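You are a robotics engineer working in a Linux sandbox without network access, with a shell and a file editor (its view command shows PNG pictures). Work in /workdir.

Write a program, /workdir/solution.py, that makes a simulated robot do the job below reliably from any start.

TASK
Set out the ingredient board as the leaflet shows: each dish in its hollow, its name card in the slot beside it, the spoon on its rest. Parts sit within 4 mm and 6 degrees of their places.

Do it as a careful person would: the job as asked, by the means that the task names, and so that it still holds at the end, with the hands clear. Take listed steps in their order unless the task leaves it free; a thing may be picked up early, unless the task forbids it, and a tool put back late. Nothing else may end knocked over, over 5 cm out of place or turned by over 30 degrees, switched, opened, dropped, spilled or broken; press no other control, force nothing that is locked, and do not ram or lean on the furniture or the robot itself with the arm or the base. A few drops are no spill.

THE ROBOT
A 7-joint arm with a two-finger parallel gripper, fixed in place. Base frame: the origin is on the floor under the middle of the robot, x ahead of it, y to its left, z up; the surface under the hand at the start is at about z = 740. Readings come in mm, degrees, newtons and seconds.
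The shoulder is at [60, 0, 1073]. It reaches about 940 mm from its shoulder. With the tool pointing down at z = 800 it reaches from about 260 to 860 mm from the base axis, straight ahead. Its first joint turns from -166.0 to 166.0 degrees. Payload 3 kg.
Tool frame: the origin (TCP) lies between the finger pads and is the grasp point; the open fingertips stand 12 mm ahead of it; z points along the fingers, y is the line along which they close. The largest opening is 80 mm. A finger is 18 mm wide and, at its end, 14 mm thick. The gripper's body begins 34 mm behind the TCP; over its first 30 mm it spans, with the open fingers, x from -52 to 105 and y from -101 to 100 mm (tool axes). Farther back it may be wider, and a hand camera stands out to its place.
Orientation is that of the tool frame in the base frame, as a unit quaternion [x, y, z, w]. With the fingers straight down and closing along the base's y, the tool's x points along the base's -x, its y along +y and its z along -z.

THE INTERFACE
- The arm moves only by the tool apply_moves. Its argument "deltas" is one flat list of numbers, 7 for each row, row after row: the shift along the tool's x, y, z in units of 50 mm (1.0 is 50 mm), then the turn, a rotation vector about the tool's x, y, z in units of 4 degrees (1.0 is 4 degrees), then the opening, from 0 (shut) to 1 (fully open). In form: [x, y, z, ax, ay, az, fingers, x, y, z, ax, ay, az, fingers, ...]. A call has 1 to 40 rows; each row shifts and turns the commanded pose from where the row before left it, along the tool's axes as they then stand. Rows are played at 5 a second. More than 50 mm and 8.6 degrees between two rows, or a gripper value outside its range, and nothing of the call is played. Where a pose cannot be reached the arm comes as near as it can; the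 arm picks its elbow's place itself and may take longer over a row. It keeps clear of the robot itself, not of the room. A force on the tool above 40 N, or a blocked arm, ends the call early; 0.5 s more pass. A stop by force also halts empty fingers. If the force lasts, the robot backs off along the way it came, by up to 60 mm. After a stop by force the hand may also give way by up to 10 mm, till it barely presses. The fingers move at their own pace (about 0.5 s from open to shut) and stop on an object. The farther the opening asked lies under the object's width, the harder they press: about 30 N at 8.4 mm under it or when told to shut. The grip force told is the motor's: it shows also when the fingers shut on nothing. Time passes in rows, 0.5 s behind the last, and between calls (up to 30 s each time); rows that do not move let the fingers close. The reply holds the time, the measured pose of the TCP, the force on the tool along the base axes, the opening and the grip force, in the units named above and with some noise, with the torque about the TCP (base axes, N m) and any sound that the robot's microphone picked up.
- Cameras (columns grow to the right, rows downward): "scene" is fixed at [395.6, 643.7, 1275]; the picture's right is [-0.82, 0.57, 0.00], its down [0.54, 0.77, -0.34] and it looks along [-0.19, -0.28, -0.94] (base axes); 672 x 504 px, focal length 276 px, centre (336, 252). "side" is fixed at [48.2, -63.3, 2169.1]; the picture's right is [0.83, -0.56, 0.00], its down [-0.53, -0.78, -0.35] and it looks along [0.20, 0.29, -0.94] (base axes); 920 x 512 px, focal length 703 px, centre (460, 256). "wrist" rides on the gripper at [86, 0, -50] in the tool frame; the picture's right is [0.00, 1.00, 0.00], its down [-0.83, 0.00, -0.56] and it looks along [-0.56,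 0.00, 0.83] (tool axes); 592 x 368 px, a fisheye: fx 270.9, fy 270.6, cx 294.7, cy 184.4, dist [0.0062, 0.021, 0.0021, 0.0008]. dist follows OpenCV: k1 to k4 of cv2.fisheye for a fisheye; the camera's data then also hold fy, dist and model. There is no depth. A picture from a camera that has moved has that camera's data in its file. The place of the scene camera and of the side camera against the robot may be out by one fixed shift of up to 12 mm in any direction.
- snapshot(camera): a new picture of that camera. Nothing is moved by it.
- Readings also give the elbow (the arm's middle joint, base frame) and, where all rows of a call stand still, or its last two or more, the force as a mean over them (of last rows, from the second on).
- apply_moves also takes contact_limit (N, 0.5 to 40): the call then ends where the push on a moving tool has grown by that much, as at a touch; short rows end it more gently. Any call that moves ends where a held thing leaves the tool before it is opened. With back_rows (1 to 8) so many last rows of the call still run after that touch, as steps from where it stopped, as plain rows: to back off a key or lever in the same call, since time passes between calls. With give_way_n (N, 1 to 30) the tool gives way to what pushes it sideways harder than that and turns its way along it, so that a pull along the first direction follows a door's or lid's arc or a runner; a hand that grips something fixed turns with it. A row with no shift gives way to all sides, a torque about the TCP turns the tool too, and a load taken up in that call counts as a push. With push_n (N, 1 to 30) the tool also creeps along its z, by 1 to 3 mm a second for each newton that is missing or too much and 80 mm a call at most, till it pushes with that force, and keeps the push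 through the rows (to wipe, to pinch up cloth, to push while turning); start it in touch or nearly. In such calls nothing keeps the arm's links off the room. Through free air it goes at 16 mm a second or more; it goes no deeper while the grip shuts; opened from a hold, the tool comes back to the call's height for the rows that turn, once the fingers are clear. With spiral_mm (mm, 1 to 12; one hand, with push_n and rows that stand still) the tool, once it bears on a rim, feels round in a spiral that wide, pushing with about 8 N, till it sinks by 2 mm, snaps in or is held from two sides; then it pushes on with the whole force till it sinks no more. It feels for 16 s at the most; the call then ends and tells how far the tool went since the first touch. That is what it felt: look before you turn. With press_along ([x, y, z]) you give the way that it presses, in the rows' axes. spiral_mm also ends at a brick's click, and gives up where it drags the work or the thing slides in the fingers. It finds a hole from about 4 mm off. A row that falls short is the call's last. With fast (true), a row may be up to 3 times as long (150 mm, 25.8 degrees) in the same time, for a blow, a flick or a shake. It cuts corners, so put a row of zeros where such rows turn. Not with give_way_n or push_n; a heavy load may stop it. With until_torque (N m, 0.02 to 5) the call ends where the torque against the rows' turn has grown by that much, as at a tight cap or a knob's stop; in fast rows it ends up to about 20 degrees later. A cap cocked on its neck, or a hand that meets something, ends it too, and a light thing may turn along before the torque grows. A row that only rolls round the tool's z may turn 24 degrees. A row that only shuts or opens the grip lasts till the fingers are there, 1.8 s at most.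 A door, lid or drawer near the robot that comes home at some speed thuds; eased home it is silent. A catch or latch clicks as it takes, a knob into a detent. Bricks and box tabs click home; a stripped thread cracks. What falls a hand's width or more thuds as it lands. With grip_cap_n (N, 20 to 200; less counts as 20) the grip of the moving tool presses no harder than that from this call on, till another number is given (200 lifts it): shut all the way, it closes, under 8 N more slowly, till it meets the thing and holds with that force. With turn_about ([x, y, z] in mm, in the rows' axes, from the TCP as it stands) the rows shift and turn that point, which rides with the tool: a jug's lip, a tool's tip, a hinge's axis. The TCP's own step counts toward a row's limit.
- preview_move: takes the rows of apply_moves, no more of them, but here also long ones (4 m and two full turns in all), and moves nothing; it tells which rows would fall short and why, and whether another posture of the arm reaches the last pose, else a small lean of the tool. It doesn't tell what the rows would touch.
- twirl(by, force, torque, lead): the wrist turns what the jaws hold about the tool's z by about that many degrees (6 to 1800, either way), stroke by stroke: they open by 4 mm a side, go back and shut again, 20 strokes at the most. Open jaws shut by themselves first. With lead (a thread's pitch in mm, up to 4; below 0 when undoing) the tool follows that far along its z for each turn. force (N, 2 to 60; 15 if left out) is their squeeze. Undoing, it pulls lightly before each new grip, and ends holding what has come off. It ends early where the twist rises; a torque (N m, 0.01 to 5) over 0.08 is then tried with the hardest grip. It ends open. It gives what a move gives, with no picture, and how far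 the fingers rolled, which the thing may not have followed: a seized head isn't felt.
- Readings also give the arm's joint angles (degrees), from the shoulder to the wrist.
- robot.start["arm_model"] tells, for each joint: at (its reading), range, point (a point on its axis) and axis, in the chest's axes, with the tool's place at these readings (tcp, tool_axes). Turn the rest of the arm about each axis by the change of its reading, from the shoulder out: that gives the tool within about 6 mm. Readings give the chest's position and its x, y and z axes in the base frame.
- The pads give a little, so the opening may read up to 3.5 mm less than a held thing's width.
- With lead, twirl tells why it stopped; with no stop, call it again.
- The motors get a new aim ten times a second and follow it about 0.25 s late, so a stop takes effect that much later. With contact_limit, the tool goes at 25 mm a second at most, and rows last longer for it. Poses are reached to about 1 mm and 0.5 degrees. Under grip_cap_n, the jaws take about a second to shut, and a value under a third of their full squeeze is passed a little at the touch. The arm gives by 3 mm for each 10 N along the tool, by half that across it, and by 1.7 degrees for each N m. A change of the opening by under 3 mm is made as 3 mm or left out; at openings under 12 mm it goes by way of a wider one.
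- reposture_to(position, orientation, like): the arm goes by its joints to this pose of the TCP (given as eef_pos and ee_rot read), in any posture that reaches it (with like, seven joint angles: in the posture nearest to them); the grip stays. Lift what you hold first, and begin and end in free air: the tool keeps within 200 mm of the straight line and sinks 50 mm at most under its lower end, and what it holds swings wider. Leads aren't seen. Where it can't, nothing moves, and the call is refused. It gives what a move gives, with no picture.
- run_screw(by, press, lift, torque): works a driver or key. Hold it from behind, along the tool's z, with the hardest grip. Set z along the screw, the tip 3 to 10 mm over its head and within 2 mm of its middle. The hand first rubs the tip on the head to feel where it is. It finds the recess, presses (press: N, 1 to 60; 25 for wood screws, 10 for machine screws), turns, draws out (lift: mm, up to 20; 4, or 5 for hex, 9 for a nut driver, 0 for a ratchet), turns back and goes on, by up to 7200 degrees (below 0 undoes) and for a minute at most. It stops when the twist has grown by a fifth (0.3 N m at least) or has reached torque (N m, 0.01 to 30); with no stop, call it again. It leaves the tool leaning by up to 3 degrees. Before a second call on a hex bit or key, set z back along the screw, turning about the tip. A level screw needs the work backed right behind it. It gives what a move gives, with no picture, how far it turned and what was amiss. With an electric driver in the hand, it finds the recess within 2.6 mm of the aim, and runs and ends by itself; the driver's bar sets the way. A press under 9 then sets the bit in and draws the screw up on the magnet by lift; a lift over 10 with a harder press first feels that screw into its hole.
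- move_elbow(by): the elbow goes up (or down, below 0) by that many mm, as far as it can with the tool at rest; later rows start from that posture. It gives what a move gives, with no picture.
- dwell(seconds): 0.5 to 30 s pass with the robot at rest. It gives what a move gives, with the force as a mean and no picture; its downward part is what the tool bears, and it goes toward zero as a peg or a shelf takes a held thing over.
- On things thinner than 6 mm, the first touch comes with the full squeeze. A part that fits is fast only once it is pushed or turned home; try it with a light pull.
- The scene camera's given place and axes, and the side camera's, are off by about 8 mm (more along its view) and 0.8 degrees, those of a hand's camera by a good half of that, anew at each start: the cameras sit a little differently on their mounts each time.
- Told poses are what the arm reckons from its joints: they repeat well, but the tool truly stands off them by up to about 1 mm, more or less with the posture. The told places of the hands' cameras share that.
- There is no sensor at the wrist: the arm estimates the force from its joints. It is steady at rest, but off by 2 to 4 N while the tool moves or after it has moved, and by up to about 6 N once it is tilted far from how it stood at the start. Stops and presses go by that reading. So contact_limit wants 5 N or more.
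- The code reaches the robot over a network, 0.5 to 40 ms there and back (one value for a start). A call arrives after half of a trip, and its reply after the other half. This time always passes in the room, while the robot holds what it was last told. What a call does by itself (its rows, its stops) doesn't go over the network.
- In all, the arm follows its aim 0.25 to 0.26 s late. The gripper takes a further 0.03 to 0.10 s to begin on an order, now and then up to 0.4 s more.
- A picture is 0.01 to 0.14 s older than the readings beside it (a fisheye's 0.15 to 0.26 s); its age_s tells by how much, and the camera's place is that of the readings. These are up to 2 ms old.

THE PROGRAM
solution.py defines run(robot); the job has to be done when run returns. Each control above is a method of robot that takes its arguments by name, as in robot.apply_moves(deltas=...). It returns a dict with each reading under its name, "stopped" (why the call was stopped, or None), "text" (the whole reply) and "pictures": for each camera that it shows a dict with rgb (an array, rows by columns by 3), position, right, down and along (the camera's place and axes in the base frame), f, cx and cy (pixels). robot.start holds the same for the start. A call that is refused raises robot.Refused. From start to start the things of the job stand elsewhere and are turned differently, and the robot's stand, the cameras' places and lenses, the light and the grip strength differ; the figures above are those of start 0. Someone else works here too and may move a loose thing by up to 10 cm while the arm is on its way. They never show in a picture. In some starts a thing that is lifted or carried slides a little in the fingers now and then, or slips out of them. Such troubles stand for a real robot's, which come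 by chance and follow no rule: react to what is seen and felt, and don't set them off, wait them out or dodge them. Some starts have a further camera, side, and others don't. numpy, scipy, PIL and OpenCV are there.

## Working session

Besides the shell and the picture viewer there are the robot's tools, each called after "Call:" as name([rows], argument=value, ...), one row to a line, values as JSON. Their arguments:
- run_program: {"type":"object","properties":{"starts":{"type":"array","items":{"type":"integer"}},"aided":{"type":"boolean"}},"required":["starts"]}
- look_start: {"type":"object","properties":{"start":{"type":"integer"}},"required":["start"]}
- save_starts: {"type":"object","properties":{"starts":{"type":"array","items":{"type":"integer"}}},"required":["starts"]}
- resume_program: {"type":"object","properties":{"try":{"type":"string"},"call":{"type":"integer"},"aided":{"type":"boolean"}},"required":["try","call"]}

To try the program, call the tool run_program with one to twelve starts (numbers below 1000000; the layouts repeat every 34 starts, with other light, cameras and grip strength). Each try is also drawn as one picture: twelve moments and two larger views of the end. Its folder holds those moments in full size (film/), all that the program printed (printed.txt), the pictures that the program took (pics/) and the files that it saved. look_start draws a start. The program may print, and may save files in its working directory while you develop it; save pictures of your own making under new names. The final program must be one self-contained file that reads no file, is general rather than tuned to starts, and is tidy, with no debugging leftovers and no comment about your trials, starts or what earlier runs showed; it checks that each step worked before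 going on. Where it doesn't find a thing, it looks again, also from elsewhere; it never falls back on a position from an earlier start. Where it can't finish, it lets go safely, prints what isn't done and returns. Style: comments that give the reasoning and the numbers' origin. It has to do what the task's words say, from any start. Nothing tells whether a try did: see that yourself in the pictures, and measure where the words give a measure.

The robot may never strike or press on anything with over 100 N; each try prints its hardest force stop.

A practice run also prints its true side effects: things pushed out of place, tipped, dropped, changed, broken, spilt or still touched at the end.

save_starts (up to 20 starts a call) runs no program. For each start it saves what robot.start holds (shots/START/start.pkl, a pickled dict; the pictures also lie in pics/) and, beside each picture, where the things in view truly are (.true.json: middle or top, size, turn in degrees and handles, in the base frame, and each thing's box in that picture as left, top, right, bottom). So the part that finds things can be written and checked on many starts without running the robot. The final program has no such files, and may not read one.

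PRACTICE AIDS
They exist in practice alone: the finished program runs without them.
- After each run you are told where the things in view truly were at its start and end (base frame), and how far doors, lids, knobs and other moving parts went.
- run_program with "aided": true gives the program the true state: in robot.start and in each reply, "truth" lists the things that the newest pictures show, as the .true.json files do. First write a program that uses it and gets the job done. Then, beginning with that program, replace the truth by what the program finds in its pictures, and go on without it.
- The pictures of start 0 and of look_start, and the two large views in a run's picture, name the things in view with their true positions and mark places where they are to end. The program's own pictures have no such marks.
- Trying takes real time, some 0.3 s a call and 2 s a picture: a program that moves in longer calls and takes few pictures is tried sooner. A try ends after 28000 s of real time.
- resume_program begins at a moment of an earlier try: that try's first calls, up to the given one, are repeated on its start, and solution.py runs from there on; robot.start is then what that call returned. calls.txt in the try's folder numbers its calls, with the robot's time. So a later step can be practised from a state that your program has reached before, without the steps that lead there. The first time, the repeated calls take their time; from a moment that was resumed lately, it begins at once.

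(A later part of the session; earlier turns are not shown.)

View /workdir/v/scene1.png

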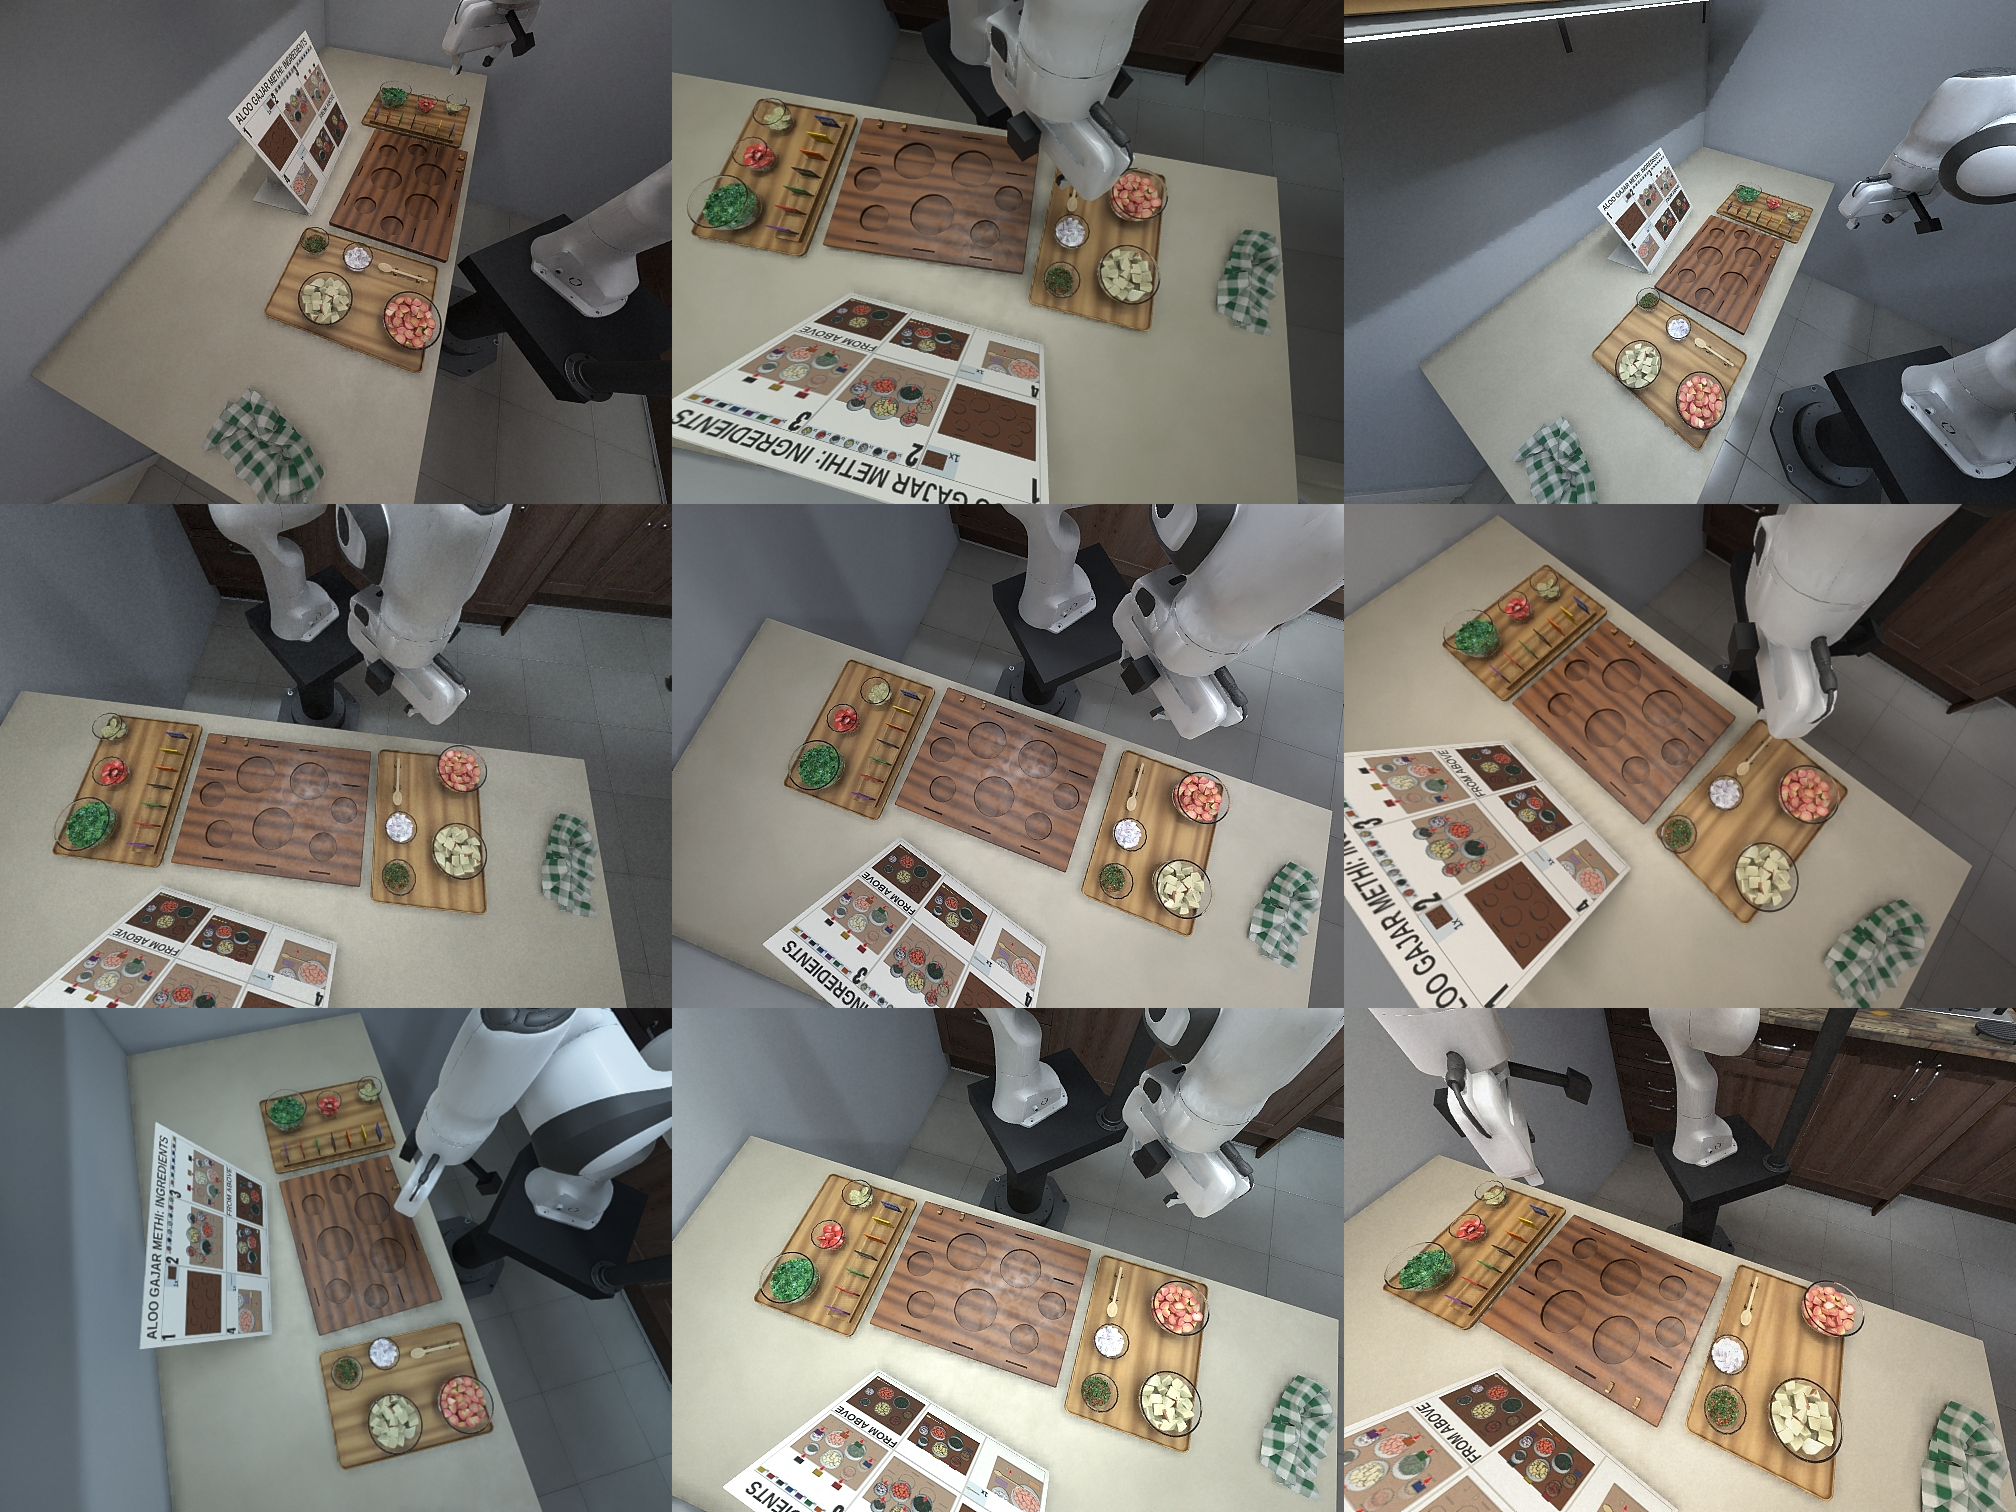

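View /workdir/runs/002_start1/pics/000_side.png

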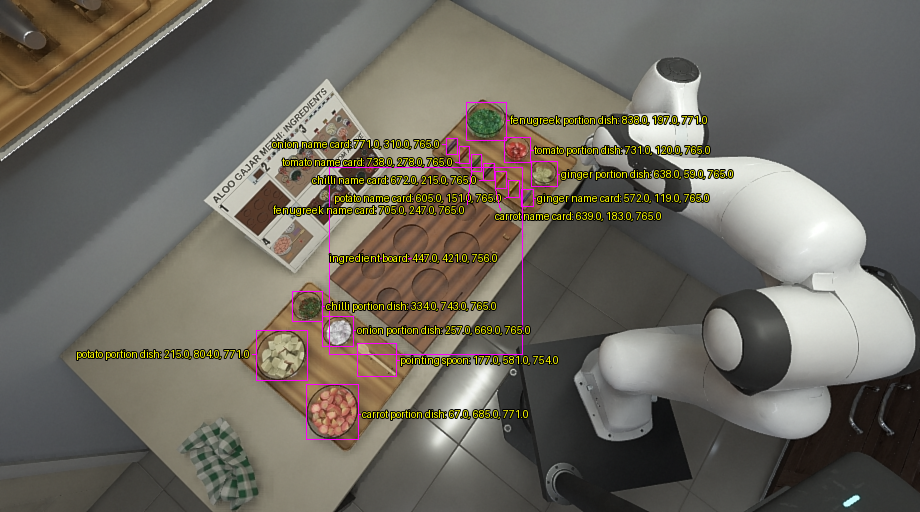

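```bash
cd /workdir; python3 -c "
from PIL import Image
W=Image.new('RGB',(920*2,512*3))
for i,s in enumerate([2,4,8,11,25,28]):
    W.paste(Image.open(f'shots/{s}/pics/000_side.png'),((i%2)*920,(i//2)*512))
W.save('v/side.png')
"; for s in 2 4 8 11 25 28; do cat shots/$s/pics/000_side.json; echo; cat shots/$s/pics/000_wrist.json; echo; done
```

```text
{"position": [113.0, 274.9, 1908.7], "right": [0.472, -0.8816, 0.0], "down": [-0.8507, -0.4555, -0.2624], "along": [0.2313, 0.1238, -0.965], "f": 683.1, "cx": 460.0, "cy": 256.0, "age_s": 0.094}
{"position": [252.8, 378.7, 1099.7], "right": [-0.0016, 1.0, -0.0024], "down": [0.8273, 0.0027, 0.5618], "along": [0.5618, -0.0011, -0.8273], "f": 270.9, "cx": 294.7, "cy": 184.4, "fy": 270.6, "dist": [0.0062, 0.021, 0.0021, 0.0008], "model": "fisheye", "age_s": 0.178}
{"position": [501.9, 140.5, 2152.7], "right": [-0.9699, 0.2435, 0.0], "down": [0.2268, 0.9031, -0.3646], "along": [-0.0888, -0.3536, -0.9312], "f": 567.8, "cx": 460.0, "cy": 256.0, "age_s": 0.034}
{"position": [319.4, -337.6, 1043.0], "right": [0.0002, 1.0, 0.0004], "down": [0.8276, -0.0004, 0.5612], "along": [0.5612, 0.0002, -0.8276], "f": 270.9, "cx": 294.7, "cy": 184.4, "fy": 270.6, "dist": [0.0062, 0.021, 0.0021, 0.0008], "model": "fisheye", "age_s": 0.19}
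{"position": [66.8, 61.0, 2191.6], "right": [0.4685, -0.8834, 0.0], "down": [-0.829, -0.4397, -0.3455], "along": [0.3052, 0.1619, -0.9384], "f": 703.4, "cx": 460.0, "cy": 256.0, "age_s": 0.11}
{"position": [334.1, 239.0, 1098.8], "right": [-0.0001, 1.0, 0.0002], "down": [0.8263, -0.0001, 0.5632], "along": [0.5632, 0.0002, -0.8263], "f": 270.9, "cx": 294.7, "cy": 184.4, "fy": 270.6, "dist": [0.0062, 0.021, 0.0021, 0.0008], "model": "fisheye", "age_s": 0.174}
{"position": [245.8, 108.3, 1851.2], "right": [0.602, -0.7985, 0.0], "down": [-0.7382, -0.5566, -0.381], "along": [0.3042, 0.2294, -0.9246], "f": 703.4, "cx": 460.0, "cy": 256.0, "age_s": 0.047}
{"position": [301.0, 136.4, 1123.7], "right": [-0.0, 1.0, 0.0009], "down": [0.8267, -0.0005, 0.5627], "along": [0.5627, 0.0008, -0.8267], "f": 270.9, "cx": 294.7, "cy": 184.4, "fy": 270.6, "dist": [0.0062, 0.021, 0.0021, 0.0008], "model": "fisheye", "age_s": 0.247}
{"position": [631.8, 153.0, 1930.6], "right": [-0.9989, -0.0469, 0.0], "down": [-0.0466, 0.9927, -0.1114], "along": [0.0052, -0.1113, -0.9938], "f": 414.6, "cx": 460.0, "cy": 256.0, "age_s": 0.113}
{"position": [249.2, -350.2, 1133.4], "right": [-0.0014, 1.0, 0.0025], "down": [0.827, -0.0002, 0.5622], "along": [0.5622, 0.0029, -0.827], "f": 270.9, "cx": 294.7, "cy": 184.4, "fy": 270.6, "dist": [0.0062, 0.021, 0.0021, 0.0008], "model": "fisheye", "age_s": 0.223}
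{"position": [351.8, 213.7, 1895.6], "right": [0.7453, -0.6668, 0.0], "down": [-0.6528, -0.7296, -0.2036], "along": [0.1357, 0.1517, -0.9791], "f": 581.4, "cx": 460.0, "cy": 256.0, "age_s": 0.11}
{"position": [260.2, 339.6, 1099.4], "right": [0.0007, 1.0, 0.0009], "down": [0.827, -0.001, 0.5621], "along": [0.5621, 0.0003, -0.827], "f": 270.9, "cx": 294.7, "cy": 184.4, "fy": 270.6, "dist": [0.0062, 0.021, 0.0021, 0.0008], "model": "fisheye", "age_s": 0.176}
```

View /workdir/v/side.png

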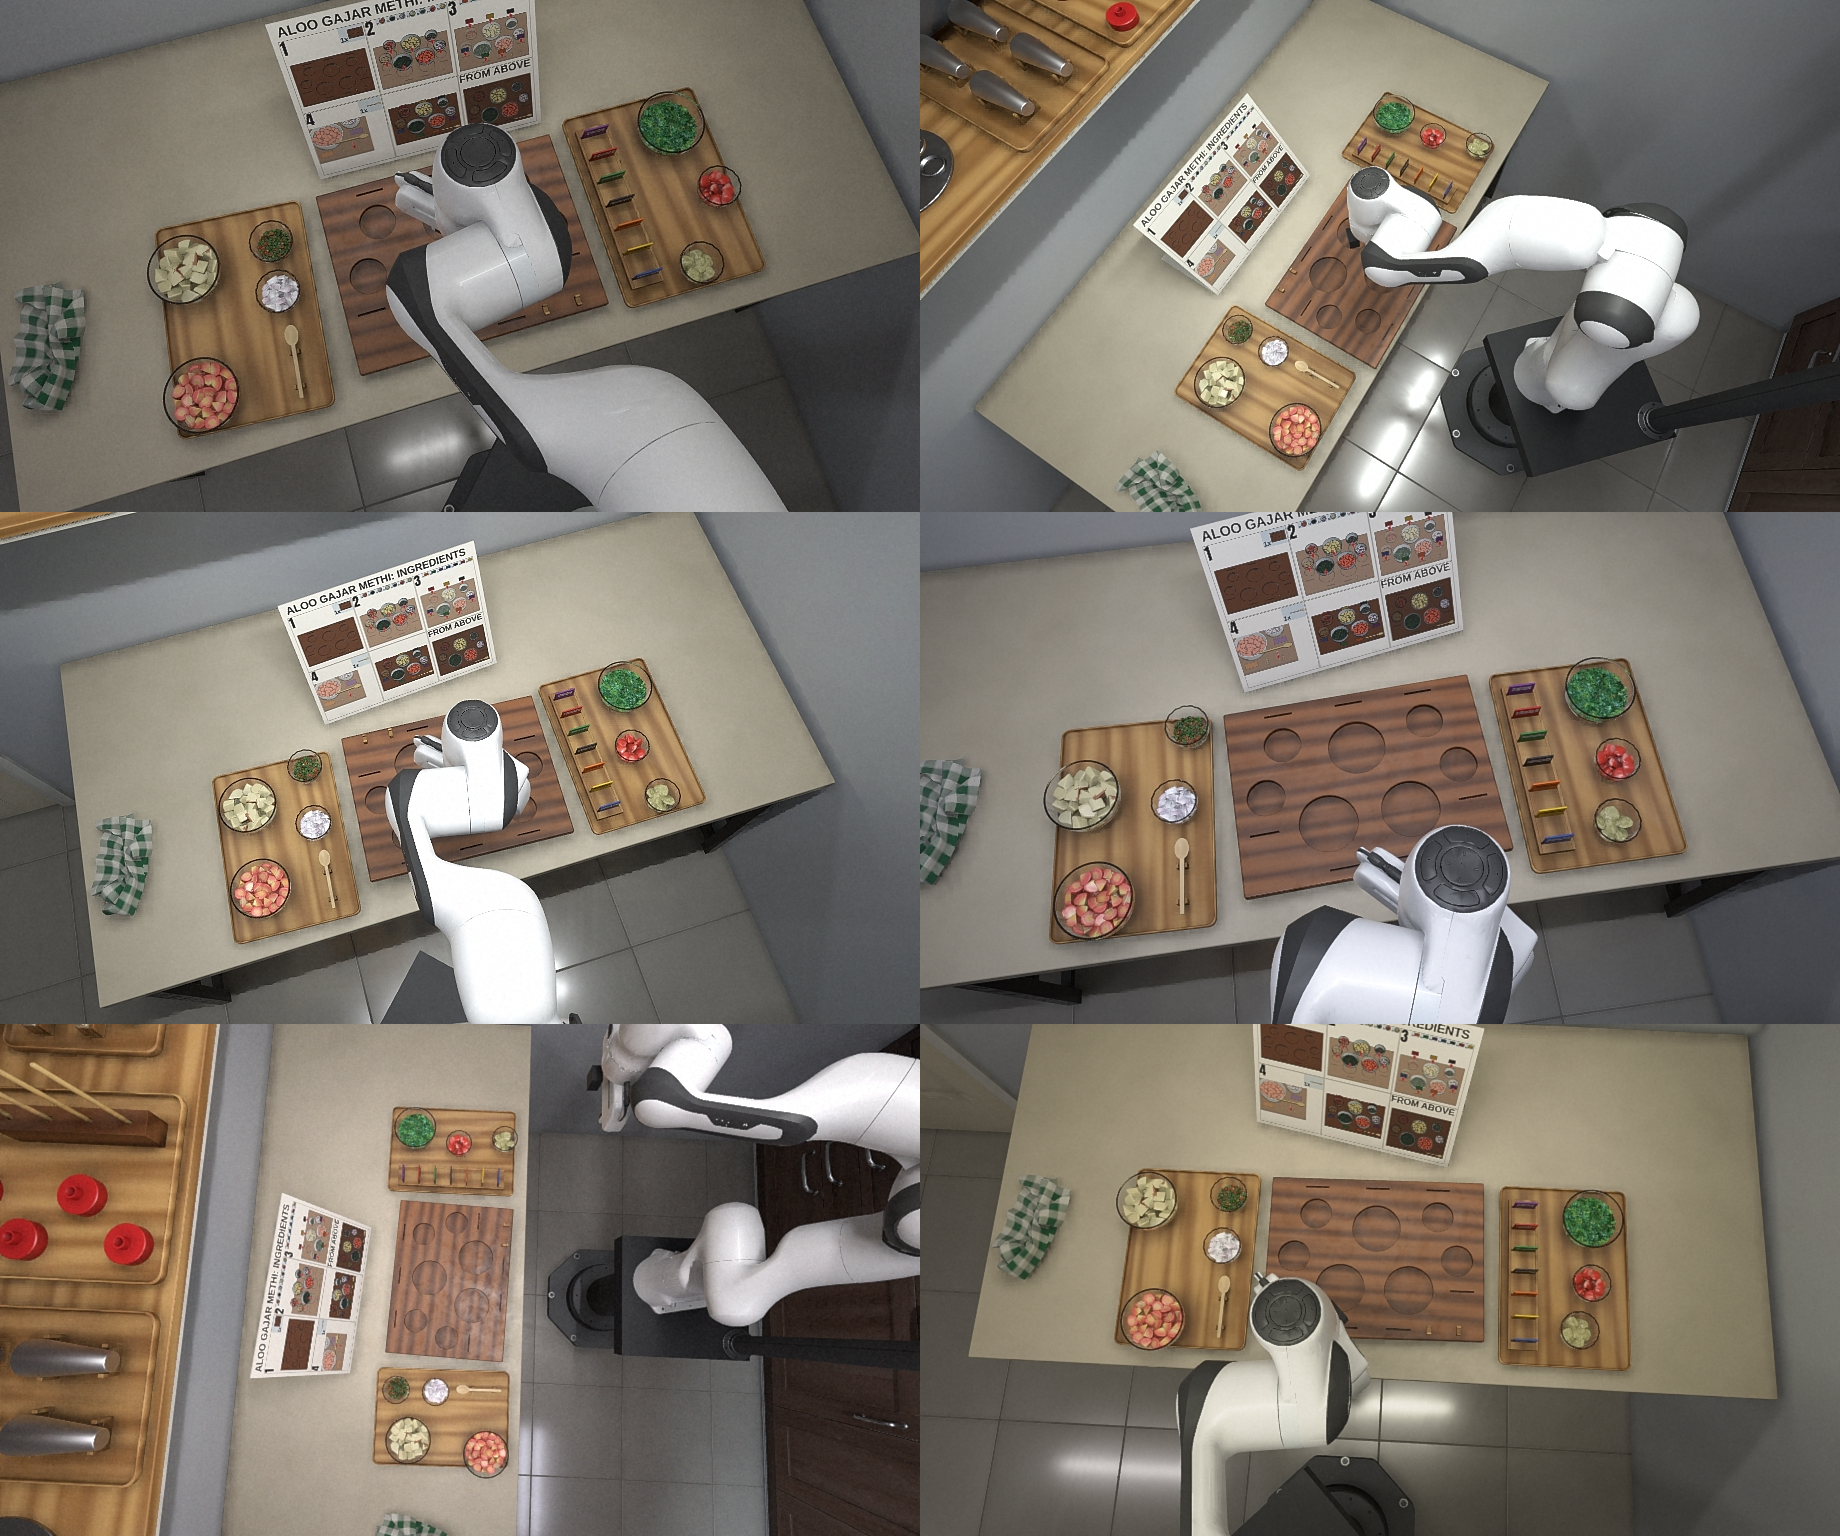

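```bash
cd /workdir; mkdir -p dev; cat > dev/base0.py <<'EOF'
import numpy as np, cv2, pickle, time
from scipy.spatial.transform import Rotation as Rot

def down(yaw, pitch=0.0, roll=0.0):
    """tool down; camera looks toward heading yaw (deg)"""
    R0=np.diag([-1.,1.,-1.])
    return Rot.from_euler('z',yaw,degrees=True).as_matrix()@Rot.from_euler('y',-pitch,degrees=True).as_matrix()@Rot.from_euler('x',roll,degrees=True).as_matrix()@R0

class Arm:
    def __init__(s,robot):
        s.r=robot; s.last=robot.start; s.p=np.array(s.last['eef_pos'],float); s.R=Rot.from_quat(s.last['ee_rot']).as_matrix(); s.g=1.0
        s.n=0
    def meas(s):
        return np.array(s.last['eef_pos'],float), Rot.from_quat(s.last['ee_rot']).as_matrix()
    def rows(s,way,step=40,turn=7.5):
        p,R=s.p.copy(),s.R.copy(); out=[]
        for q,Q,g in way:
            q=np.array(q,float)
            rv=Rot.from_matrix(R.T@Q).as_rotvec()
            n=max(1,int(np.ceil(max(np.linalg.norm(q-p)/step,np.degrees(np.linalg.norm(rv))/turn))))
            d=(q-p)/n; dR=Rot.from_rotvec(rv/n).as_matrix()
            for i in range(n):
                out.append(list(R.T@d/50)+list(np.degrees(rv/n)/4)+[g]); R=R@dR
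            p=q
        return out,p,R
    def go(s,p=None,R=None,g=None,step=40,turn=7.5,**kw):
        p=s.p if p is None else np.array(p,float); R=s.R if R is None else R; g=s.g if g is None else g
        rows,p,R=s.rows([(p,R,g)],step,turn)
        for i in range(0,len(rows),40):
            s.last=s.r.apply_moves(deltas=[float(x) for r in rows[i:i+40] for x in r],**kw)
        s.p,s.R,s.g=p,R,g
        mp,mR=s.meas()
        print('go',p.round(1),'err',(mp-p).round(2),np.degrees(Rot.from_matrix(mR@R.T).as_rotvec()).round(2),'F',s.last['force'],'w',s.last['gripper_width'],s.last['gripper_force'],'t',s.last['clock'],s.last['stopped'],s.last['joint angles'],list(s.last.get('pictures',{})))
        if s.last['stopped']: s.p,s.R=mp,mR
        return s.last
    def snap(s,name,cam='wrist'):
        r=s.r.snapshot(camera=cam)
        pic=r['pictures'][cam]
        pickle.dump(r,open(name+'.pkl','wb'))
        cv2.imwrite(name+'.png',pic['rgb'][:,:,::-1])
        return pic
EOF
cat dev/base0.py > solution.py; cat >> solution.py <<'EOF'

def run(robot):
    T={t['name']:t for t in robot.start['truth']} if isinstance(robot.start['truth'],list) else robot.start['truth']
    print(robot.start['truth'])
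    a=Arm(robot)
    b=np.array(T['ingredient board']['centre']); h=T['onion name card']['yaw']+90
    f=np.array([np.cos(np.radians(h)),np.sin(np.radians(h)),0]); l=np.array([-f[1],f[0],0])
    def at(u,v,z): 
        p=b+u*f+v*l; p[2]=z; return p
    r=a.go(at(0,0,1050),down(h)); print(r['text']); print(r.keys())
    a.snap('b0')
    a.go(at(0,0,1000),down(h,-34)); a.snap('b1')
    for i,(u,v,z) in enumerate([(120,0,1000),(190,110,1020),(190,0,1020),(190,-110,1020),(150,-110,920),(150,0,920),(150,110,920)]):
        a.go(at(u,v,z),down(h,25)); a.snap('l%d'%i)
    a.go(at(0,0,1000),down(h))
    a.go(at(-150,-300,900),down(h)); a.snap('c0')
    a.go(at(-100,-300,840),down(h)); a.snap('c1')
    a.go(at(20,-300,840),down(h)); a.snap('c2')
    a.go(at(-150,-150,830),down(h)); a.snap('r0')
    a.go(at(-100,0,950),down(h));
    a.go(at(-100,300,880),down(h)); a.snap('s0')
    a.go(at(-60,300,830),down(h+90)); a.snap('s1')
    a.go(at(100,420,880),down(h+90)); a.snap('s2')
EOF
```

```text
(no output)
```

Call:
run_program(starts=[0], aided=true)

```text
start 0: the program ran to its end; ended at 33 s after 34 calls; force stops 0; side effects: none; picture: runs/004_start0/film.png
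truly, at the start (base frame, mm): ingredient board middle [355.0, 391.0, 756.0], turned -48.0 degrees; pointing spoon middle [105.0, 560.0, 754.0], turned 45.0 degrees; potato portion dish middle [134.0, 805.0, 771.0], turned -134.0 degrees; potato name card middle [534.0, 142.0, 765.0], turned -45.0 degrees; tomato portion dish middle [646.0, 132.0, 765.0], turned -29.0 degrees; tomato name card middle [664.0, 272.0, 765.0], turned -45.0 degrees; chilli portion dish middle [274.0, 735.0, 765.0], turned -102.0 degrees; chilli name card middle [599.0, 207.0, 765.0], turned -45.0 degrees; ginger portion dish middle [602.0, -14.0, 765.0], turned -147.0 degrees; ginger name card middle [501.0, 110.0, 765.0], turned -45.0 degrees; onion portion dish middle [185.0, 647.0, 765.0], turned -45.0 degrees; onion name card middle [696.0, 305.0, 765.0], turned -45.0 degrees; fenugreek portion dish middle [766.0, 193.0, 771.0], turned -45.0 degrees; fenugreek name card middle [631.0, 240.0, 765.0], turned -45.0 degrees; carrot portion dish middle [23.0, 688.0, 771.0], turned -25.0 degrees; carrot name card middle [566.0, 175.0, 765.0], turned -45.0 degrees
truly, at the end (base frame, mm): ingredient board middle [355.0, 391.0, 756.0], turned -48.0 degrees; pointing spoon middle [105.0, 560.0, 754.0], turned 45.0 degrees; potato portion dish middle [134.0, 805.0, 771.0], turned -134.0 degrees; potato name card middle [534.0, 142.0, 765.0], turned -45.0 degrees; tomato portion dish middle [646.0, 132.0, 765.0], turned -29.0 degrees; tomato name card middle [664.0, 272.0, 765.0], turned -45.0 degrees; chilli portion dish middle [274.0, 735.0, 765.0], turned -102.0 degrees; chilli name card middle [599.0, 207.0, 765.0], turned -45.0 degrees; ginger portion dish middle [602.0, -14.0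, 765.0], turned -147.0 degrees; ginger name card middle [501.0, 110.0, 765.0], turned -45.0 degrees; onion portion dish middle [185.0, 647.0, 765.0], turned -45.0 degrees; onion name card middle [696.0, 305.0, 765.0], turned -45.0 degrees; fenugreek portion dish middle [766.0, 193.0, 771.0], turned -45.0 degrees; fenugreek name card middle [631.0, 240.0, 765.0], turned -45.0 degrees; carrot portion dish middle [23.0, 688.0, 771.0], turned -25.0 degrees; carrot name card middle [566.0, 175.0, 765.0], turned -45.0 degrees
  475.9 1000. ] err [-0.45  0.75 -0.1 ] [-0.39  0.08 -0.01] F [-0.9, 0.1, -2.0] w 80.0 0.1 t 5.8 None [57.9, 7.2, -6.5, 129.8, -6.6, 18.6, 12.3] []
go [ 411.6  603.1 1020. ] err [0.43 0.57 0.6 ] [-0.22  0.03 -0.1 ] F [-0.9, -0.4, 0.1] w 80.0 0.0 t 7.2 None [66.9, 19.2, -7.0, 108.7, -9.3, 28.7, 23.1] []
go [ 489.4  525.4 1020. ] err [0.15 0.15 0.6 ] [-0.14  0.06  0.03] F [-1.8, -0.1, -0.1] w 80.0 0.0 t 8.5 None [56.4, 15.7, -5.7, 114.3, -2.6, 25.3, 8.3] []
go [ 567.1  447.6 1020. ] err [-0.93  0.13  0.6 ] [-0.03  0.1   0.05] F [-1.1, 1.0, 0.1] w 80.0 0.0 t 9.7 None [45.4, 15.3, -4.0, 114.9, 6.0, 25.1, -8.3] []
go [538.8 419.3 920. ] err [-0.15 -0.28  0.1 ] [-0.07 -0.03 -0.08] F [-1.2, -0.8, -1.9] w 80.0 0.0 t 11.0 None [42.9, 19.9, -1.0, 125.8, 9.0, 9.5, -11.5] []
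go [461.1 497.1 920. ] err [0.33 0.03 0.2 ] [-0.16 -0.04 -0.25] F [-0.9, 0.5, -0.8] w 80.0 0.0 t 12.2 None [63.6, 20.7, -12.0, 125.2, 2.9, 9.9, 5.7] []
go [383.3 574.8 920. ] err [ 0.62 -0.65 -0.1 ] [-0.07 -0.03 -0.08] F [-1.0, -2.6, -0.4] w 80.0 0.2 t 14.2 None [78.4, 24.1, -17.8, 120.2, -2.9, 13.0, 21.3] []
go [ 355.  391. 1000.] err [ 0.1 -0.2 -0.2] [ 0.3  -0.12 -0.08] F [-0.6, -0.8, 0.7] w 80.0 0.0 t 16.1 None [69.8, -4.9, -16.8, 135.5, -1.8, 49.0, 9.4] []
go [461.1  72.8 900. ] err [0.03 0.7  0.1 ] [ 0.11  0.04 -0.08] F [0.4, -1.0, 0.4] w 80.0 0.0 t 19.1 None [51.4, -7.1, -42.6, 154.5, -9.2, 31.1, -28.0] []
go [496.4 108.2 840. ] err [-0.52  0.14  0.1 ] [ 0.11  0.04 -0.08] F [-0.6, -1.0, 0.4] w 80.0 0.0 t 20.3 None [56.2, 13.5, -38.9, 146.4, 21.0, 24.5, -46.1] []
go [581.3 193.  840. ] err [-0.17  0.59 -0.2 ] [-0.09  0.21 -0.08] F [-0.6, -2.6, -0.5] w 80.0 0.0 t 21.7 None [53.0, 27.0, -31.6, 124.9, 24.9, 34.4, -41.7] []
go [355.  178.9 830. ] err [-0.8   1.03 -0.6 ] [ 0.04 -0.11 -0.08] F [-0.9, -0.9, -0.6] w 80.0 0.2 t 23.6 None [71.8, 0.2, -40.3, 165.8, 0.6, 14.0, -13.9] []
go [284.3 320.3 950. ] err [-0.89  1.31 -0.5 ] [ 0.   -0.   -0.08] F [0.2, -0.2, 0.8] w 80.0 0.0 t 25.4 None [79.4, -17.1, -25.6, 155.7, -11.3, 40.3, 18.5] []
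go [ 72.2 532.4 880. ] err [-0.56  0.98 -0.8 ] [ 0.   -0.   -0.08] F [0.2, -1.5, -1.6] w 80.0 0.0 t 27.6 None [99.3, 15.2, -10.4, 130.8, 4.8, 34.4, 40.4] []
go [100.4 560.7 830. ] err [-0.04  0.99 -1.5 ] [-0.06  0.15  0.23] F [-1.9, -1.6, -0.3] w 80.0 0.0 t 30.8 None [80.4, 25.2, 5.2, 124.2, -4.0, 30.8, -46.6] []
go [128.7 758.7 880. ] err [-0.43  1.   -1.8 ] [-0.26 -0.02  0.08] F [0.0, -0.5, 0.2] w 80.0 0.1 t 32.6 None [82.0, 52.4, 4.5, 66.9, -4.0, 61.1, -48.4] []
```

```bash
cd /workdir; ls runs/004_start0 runs/004_start0/*/ | head -80; head -c 3000 runs/004_start0/printed.txt | tail -c 1500; grep -n -A22 "^go" runs/004_start0/printed.txt | head -30; cat runs/004_start0/calls.txt | head -5 | cut -c1-300
cat > dev/mont.py <<'EOF'
import sys,cv2,numpy as np
# usage: mont.py out cols scale rot files...
out,cols,sc,rot=sys.argv[1],int(sys.argv[2]),float(sys.argv[3]),int(sys.argv[4])
ims=[cv2.imread(f) for f in sys.argv[5:]]
ims=[cv2.resize(i[::-1,::-1] if rot else i,None,fx=sc,fy=sc,interpolation=cv2.INTER_CUBIC) for i in ims]
h=max(i.shape[0] for i in ims); w=max(i.shape[1] for i in ims)
rows=(len(ims)+cols-1)//cols
W=np.zeros((rows*h,cols*w,3),np.uint8)
for k,i in enumerate(ims):
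    W[(k//cols)*h:(k//cols)*h+i.shape[0],(k%cols)*w:(k%cols)*w+i.shape[1]]=i
    cv2.putText(W,sys.argv[5+k].split('/')[-1][:-4],((k%cols)*w+4,(k//cols)*h+16),0,0.5,(0,255,255),1)
cv2.imwrite(out,W)
EOF
cd runs/004_start0; D=$(dirname $(find . -name l0.png)); python3 ../../dev/mont.py ../../v/a.png 2 1.6 1 $D/l0.png $D/l1.png $D/l2.png $D/l3.png $D/l4.png $D/l6.png
```

```text
runs/004_start0:
b0.pkl
b0.png
b1.pkl
b1.png
c0.pkl
c0.png
c1.pkl
c1.png
c2.pkl
c2.png
calls.txt
film
film.png
l0.pkl
l0.png
l1.pkl
l1.png
l2.pkl
l2.png
l3.pkl
l3.png
l4.pkl
l4.png
l5.pkl
l5.png
l6.pkl
l6.png
pics
printed.txt
r0.pkl
r0.png
s0.pkl
s0.png
s1.pkl
s1.png
s2.pkl
s2.png
solution.py

runs/004_start0/film/:
00_0s.png
01_6s.png
02_6s.png
03_11s.png
04_11s.png
05_16s.png
06_16s.png
07_22s.png
08_22s.png
09_28s.png
10_28s.png
11_33s.png

runs/004_start0/pics/:
000_scene.json
000_scene.png
000_side.json
000_side.png
000_wrist.json
000_wrist.png
002_wrist.json
002_wrist.png
004_wrist.json
004_wrist.png
007_wrist.json
007_wrist.png
009_wrist.json
009_wrist.png
011_wrist.json
011_wrist.png
013_wrist.json
013_wrist.png
016_wrist.json
016_wrist.png
018_wrist.json
018_wrist.png
020_wrist.json
020_wrist.png
024_wrist.json
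h', 'centre': [185.0, 647.0, 765.0], 'size': [76.0, 76.0, 42.0], 'yaw': -45.0, 'tilt': 0, 'foot_top_z': [744.0, 786.0]}, {'name': 'onion name card', 'centre': [696.0, 305.0, 765.0], 'size': [46.0, 3.0, 42.0], 'yaw': -45.0, 'tilt': 0, 'foot_top_z': [744.0, 786.0]}, {'name': 'fenugreek portion dish', 'centre': [766.0, 193.0, 771.0], 'size': [120.0, 120.0, 54.0], 'yaw': -45.0, 'tilt': 0, 'foot_top_z': [744.0, 798.0]}, {'name': 'fenugreek name card', 'centre': [631.0, 240.0, 765.0], 'size': [46.0, 3.0, 42.0], 'yaw': -45.0, 'tilt': 0, 'foot_top_z': [744.0, 786.0]}, {'name': 'carrot portion dish', 'centre': [23.0, 688.0, 771.0], 'size': [120.0, 120.0, 54.0], 'yaw': -25.0, 'tilt': 0, 'foot_top_z': [744.0, 798.0]}, {'name': 'carrot name card', 'centre': [566.0, 175.0, 765.0], 'size': [46.0, 3.0, 42.0], 'yaw': -45.0, 'tilt': 0, 'foot_top_z': [744.0, 786.0]}]
go [ 355.  391. 1050.] err [-0.5 -0.2  0.1] [0.02 0.26 0.03] F [-0.6, -1.2, -0.9] w 80.0 0.2 t 2.0 None [58.6, -8.6, -5.5, 131.6, -0.8, 57.0, 8.6] []
clock: 2.0
eef_pos: [354.5, 390.8, 1050.1]
ee_rot: [-0.383, 0.924, 0.001, -0.002]
force: [-0.6, -1.2, -0.9]
torque: [0.18, -0.15, -0.09]
gripper_width: 80.0
gripper_force: 0.2
joint angles: [58.6, -8.6, -5.5, 131.6, -0.8, 57.0, 8.6]
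elbow: [85.2, 25.0, 1398.1]
joints allow a turn about the tool's z of: [110.0, -220.0]
chest position: [-0.2, -0.2, 1073.0]
chest axes: [[1.0, 0.0, 0.0], [0.0, 1.0, 0.0], [0.0, 0.0, 1.0]]
dict_keys(['stopped', 'text', 'clock', 'eef_pos', 'ee_rot', 'force'2:go [ 355.  391. 1050.] err [-0.5 -0.2  0.1] [0.02 0.26 0.03] F [-0.6, -1.2, -0.9] w 80.0 0.2 t 2.0 None [58.6, -8.6, -5.5, 131.6, -0.8, 57.0, 8.6] []
3-clock: 2.0
4-eef_pos: [354.5, 390.8, 1050.1]
5-ee_rot: [-0.383, 0.924, 0.001, -0.002]
6-force: [-0.6, -1.2, -0.9]
7-torque: [0.18, -0.15, -0.09]
8-gripper_width: 80.0
9-gripper_force: 0.2
10-joint angles: [58.6, -8.6, -5.5, 131.6, -0.8, 57.0, 8.6]
11-elbow: [85.2, 25.0, 1398.1]
12-joints allow a turn about the tool's z of: [110.0, -220.0]
13-chest position: [-0.2, -0.2, 1073.0]
14-chest axes: [[1.0, 0.0, 0.0], [0.0, 1.0, 0.0], [0.0, 0.0, 1.0]]
15-dict_keys(['stopped', 'text', 'clock', 'eef_pos', 'ee_rot', 'force', 'torque', 'gripper_width', 'gripper_force', 'joint angles', 'elbow', "joints allow a turn about the tool's z of", 'chest position', 'chest axes', 'truth', 'pictures'])
16:go [ 355.  391. 1000.] err [-0.4  0.1  1.5] [0.08 0.16 0.09] F [2.0, -1.9, 0.7] w 80.0 0.1 t 3.6 None [56.8, 15.2, -5.9, 107.0, 4.8, 91.8, 4.3] []
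17:go [ 439.9  475.9 1000. ] err [-0.45  0.75 -0.1 ] [-0.39  0.08 -0.01] F [-0.9, 0.1, -2.0] w 80.0 0.1 t 5.8 None [57.9, 7.2, -6.5, 129.8, -6.6, 18.6, 12.3] []
18:go [ 411.6  603.1 1020. ] err [0.43 0.57 0.6 ] [-0.22  0.03 -0.1 ] F [-0.9, -0.4, 0.1] w 80.0 0.0 t 7.2 None [66.9, 19.2, -7.0, 108.7, -9.3, 28.7, 23.1] []
19:go [ 489.4  525.4 1020. ] err [0.15 0.15 0.6 ] [-0.14  0.06  0.03] F [-1.8, -0.1, -0.1] w 80.0 0.0 t 8.5 None [56.4, 15.7, -5.7, 114.3, -2.6, 25.3, 8.3] []
20:go [ 567.1  447.6 1020. ] err [-0.93  0.13  0.6 ] [-0.03  0.1   0.05] F [-1.1, 1.0, 0.1] w 80.0 0.0 t 9.7 None [45.4, 15.3, -4.0, 114.9, 6.0, 25.1, -8.3] []
21:go [538.8 419.3 920. ] err [-0.15 -0.28  0.1 ] [-0.07 -0.03 -0.08] F [-1.2, -0.8, -1.9] w 80.0 0.0 t 11.0 None [42.9, 19.9, -1.0, 125.8, 9.0, 9.5, -11.5] []
22:go [461.1 497.1 920. ] err [0.33 0.03 0.2 ] [-0.16 -0.04 -0.25] F [-0.9, 0.5, -0.8] w 80.0 0.0 t 12.2 None [63.6, 20.7, -12.0, 125.2, 2.9, 9.9, 5.7] []
23:go [383.3 574.8 920. ] err [ 0.62 -0.65 -0.1 ] [-0.07 -0.03 -0.08] F [-1.0, -2.6, -0.4] w 80.0 0.2 t 14.2 None [78.4, 24.1, -17.8, 120.2, -2.9, 13.0, 21.3] []
24:go [ 355.  391. 1000.] err [ 0.1 -0.2 -0.2] [ 0.3  -0.12 -0.08] F [-0.6, -0.8, 0.7] w 80.0 0.0 t 16.1 None [69.8, -4.9, -16.8, 135.5, -1.8, 49.0, 9.4] []
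25:go [461.1  72.8 900. ] err [0.03 0.7  0.1 ] [ 0.11  0.04 -0.08] F [0.4, -1.0, 0.4] w 80.0 0.0 t 19.1 None [51.4, -7.1, -42.6, 154.5, -9.2, 31.1, -28.0] []
26:go [496.4 108.2 840. ] err [-0.52  0.14  0.1 ] [ 0.11  0.04 -0.08] F [-0.6, -1.0, 0.4] w 80.0 0.0 t 20.3 None [56.2, 13.5, -38.9, 146.4, 21.0, 24.5, -46.1] []
27:go [581.3 193.  840. ] err [-0.17  0.59 -0.2 ] [-0.09  0.21 -0.08] F [-0.6, -2.6, -0.5] w 80.0 0.0 t 21.7 None [53.0, 27.0, -31.6, 124.9, 24.9, 34.4, -41.7] []
28:go [355.  178.9 830. ] err [-0.8   1.03 -0.6 ] [ 0.04 -0.11 -0.08] F [-0.9, -0.9, -0.6] w 80.0 0.2 t 23.6 None [71.8, 0.2, -40.3, 165.8, 0.6, 14.0, -13.9] []
29:go [284.3 320.3 950. ] err [-0.89  1.31 -0.5 ] [ 0.   -0.   -0.08] F [0.2, -0.2, 0.8] w 80.0 0.0 t 25.4 None [79.4, -17.1, -25.6, 155.7, -11.3, 40.3, 18.5] []
30:go [ 72.2 532.4 880. ] err [-0.56  0.98 -0.8 ] [ 0.   -0.   -0.08] F [0.2, -1.5, -1.6] w 80.0 0.0 t 27.6 None [99.3, 15.2, -10.4, 130.8, 4.8, 34.4, 40.4] []
31:go [100.4 560.7 830. ] err [-0.04  0.99 -1.5 ] [-0.06  0.15  0.23] F [-1.9, -1.6, -0.3] w 80.0 0.0 t 30.8 None [80.4, 25.2, 5.2, 124.2, -4.0, 30.8, -46.6] []
1 2.0 s apply_moves
2 2.0 s snapshot
3 3.6 s apply_moves
4 3.6 s snapshot
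5 5.8 s apply_moves
```

View /workdir/v/a.png

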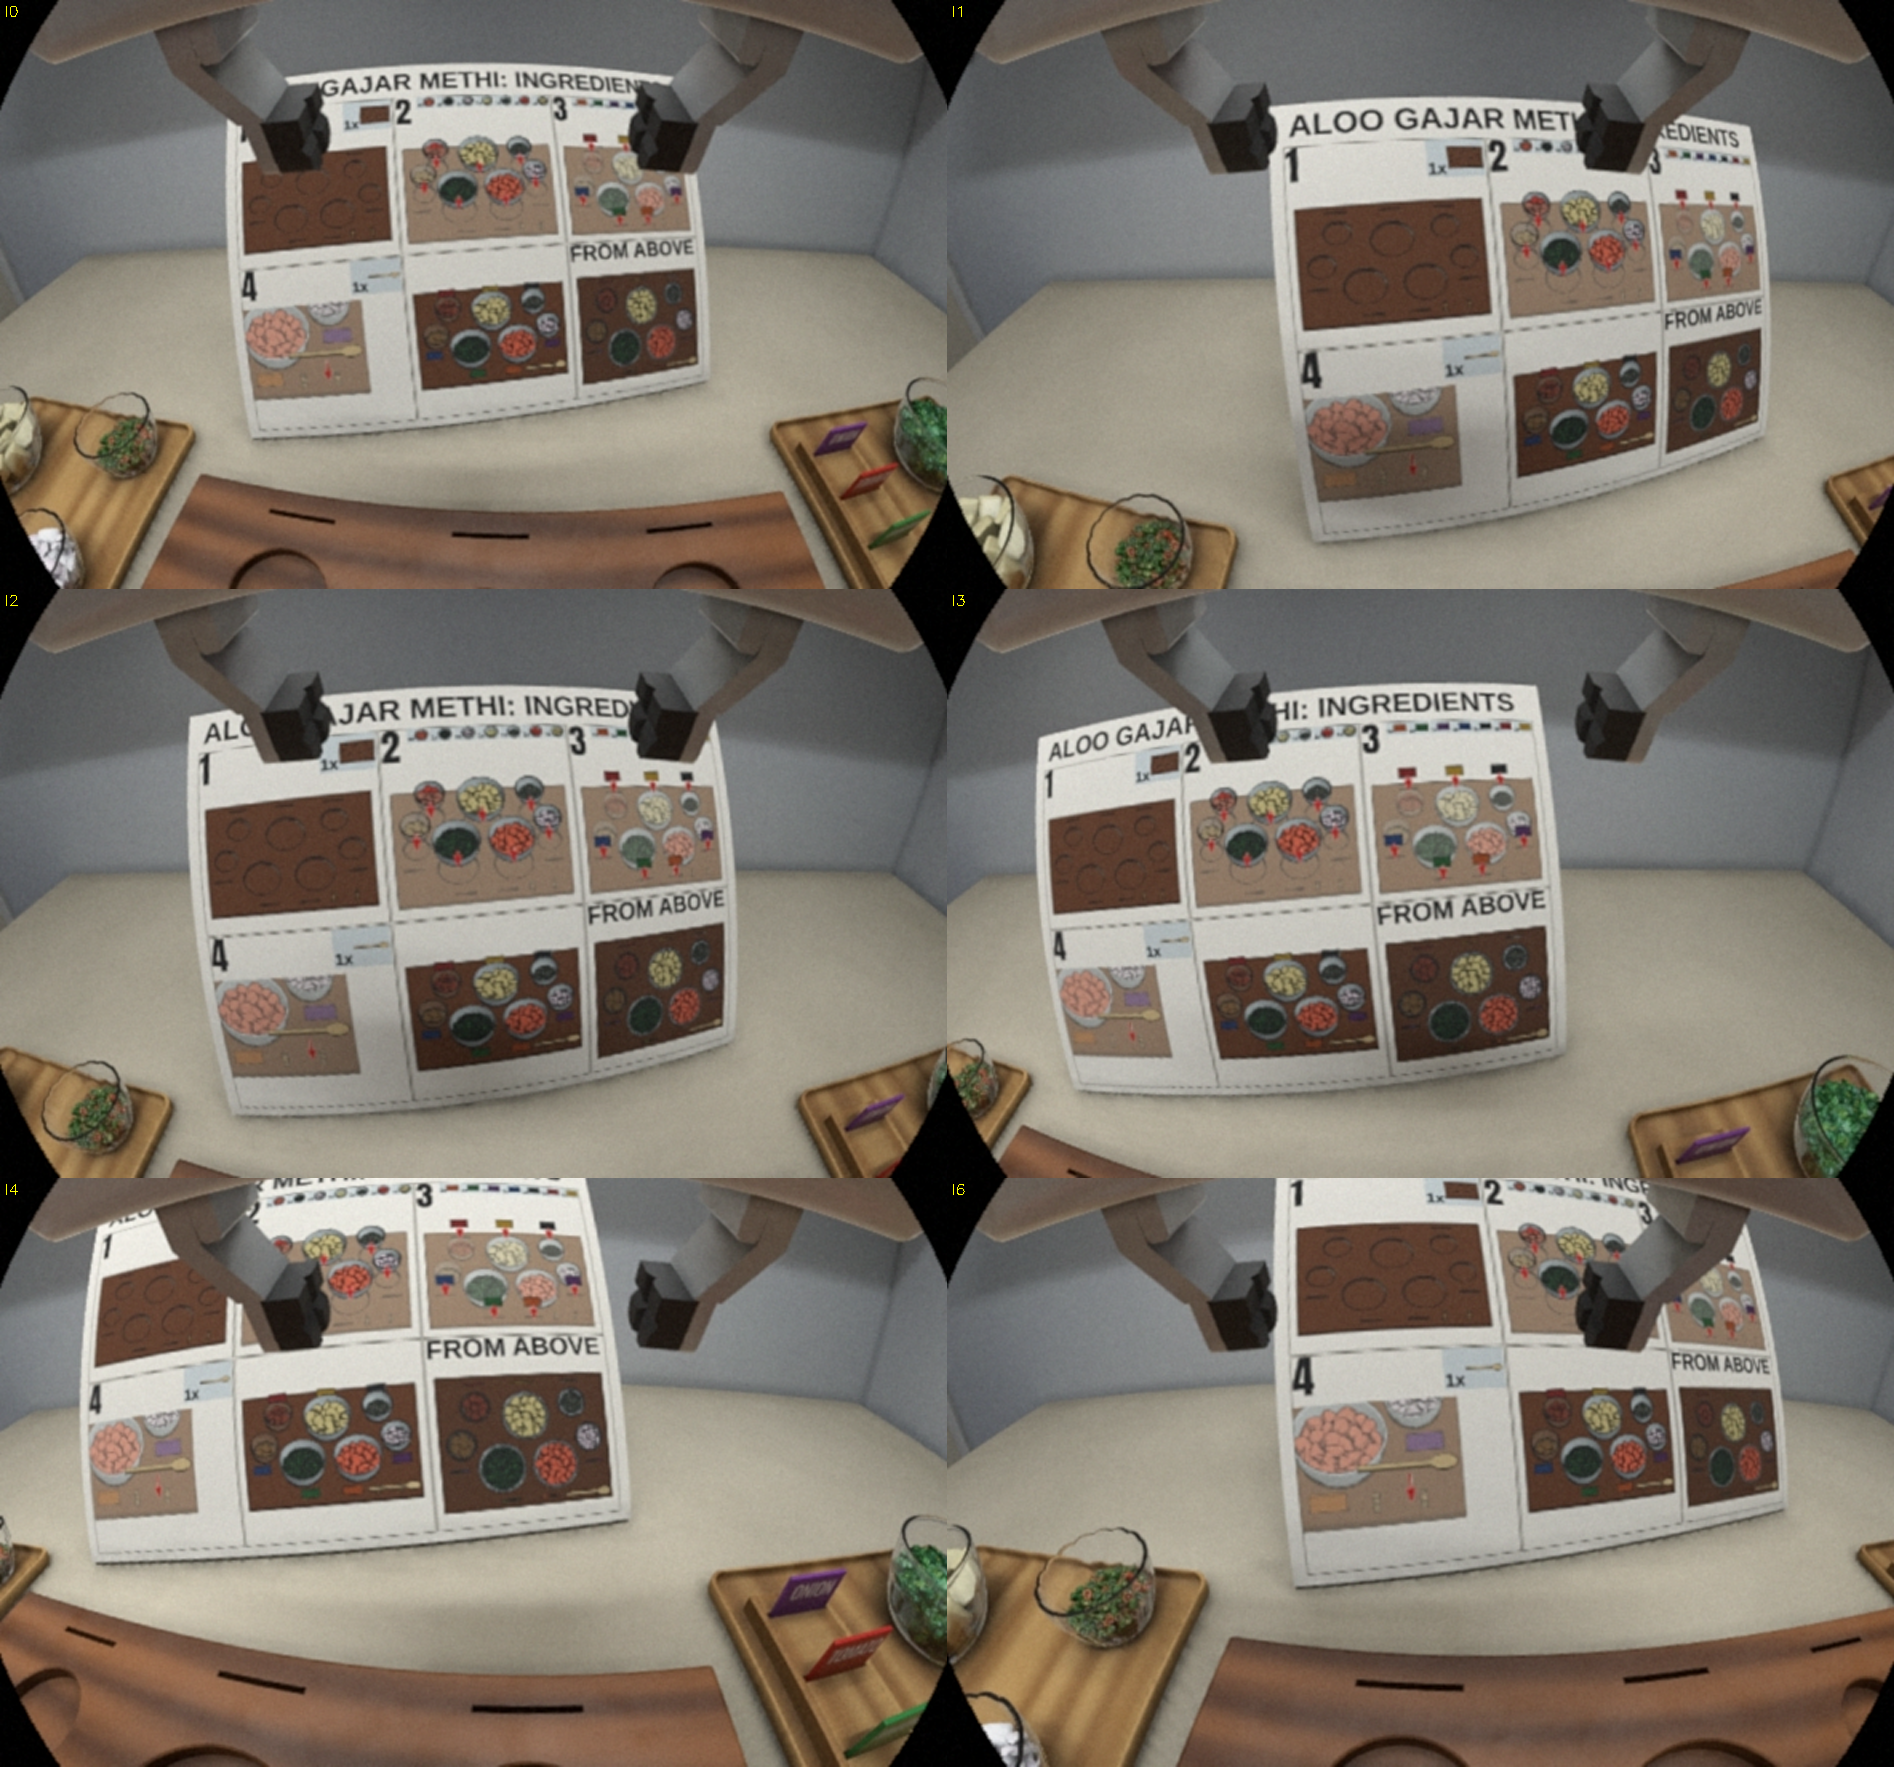

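```bash
cd /workdir/runs/004_start0; python3 ../../dev/mont.py ../../v/a.png 2 1.6 1 b1.png c1.png c2.png r0.png s1.png s2.png
```

```text
(no output)
```

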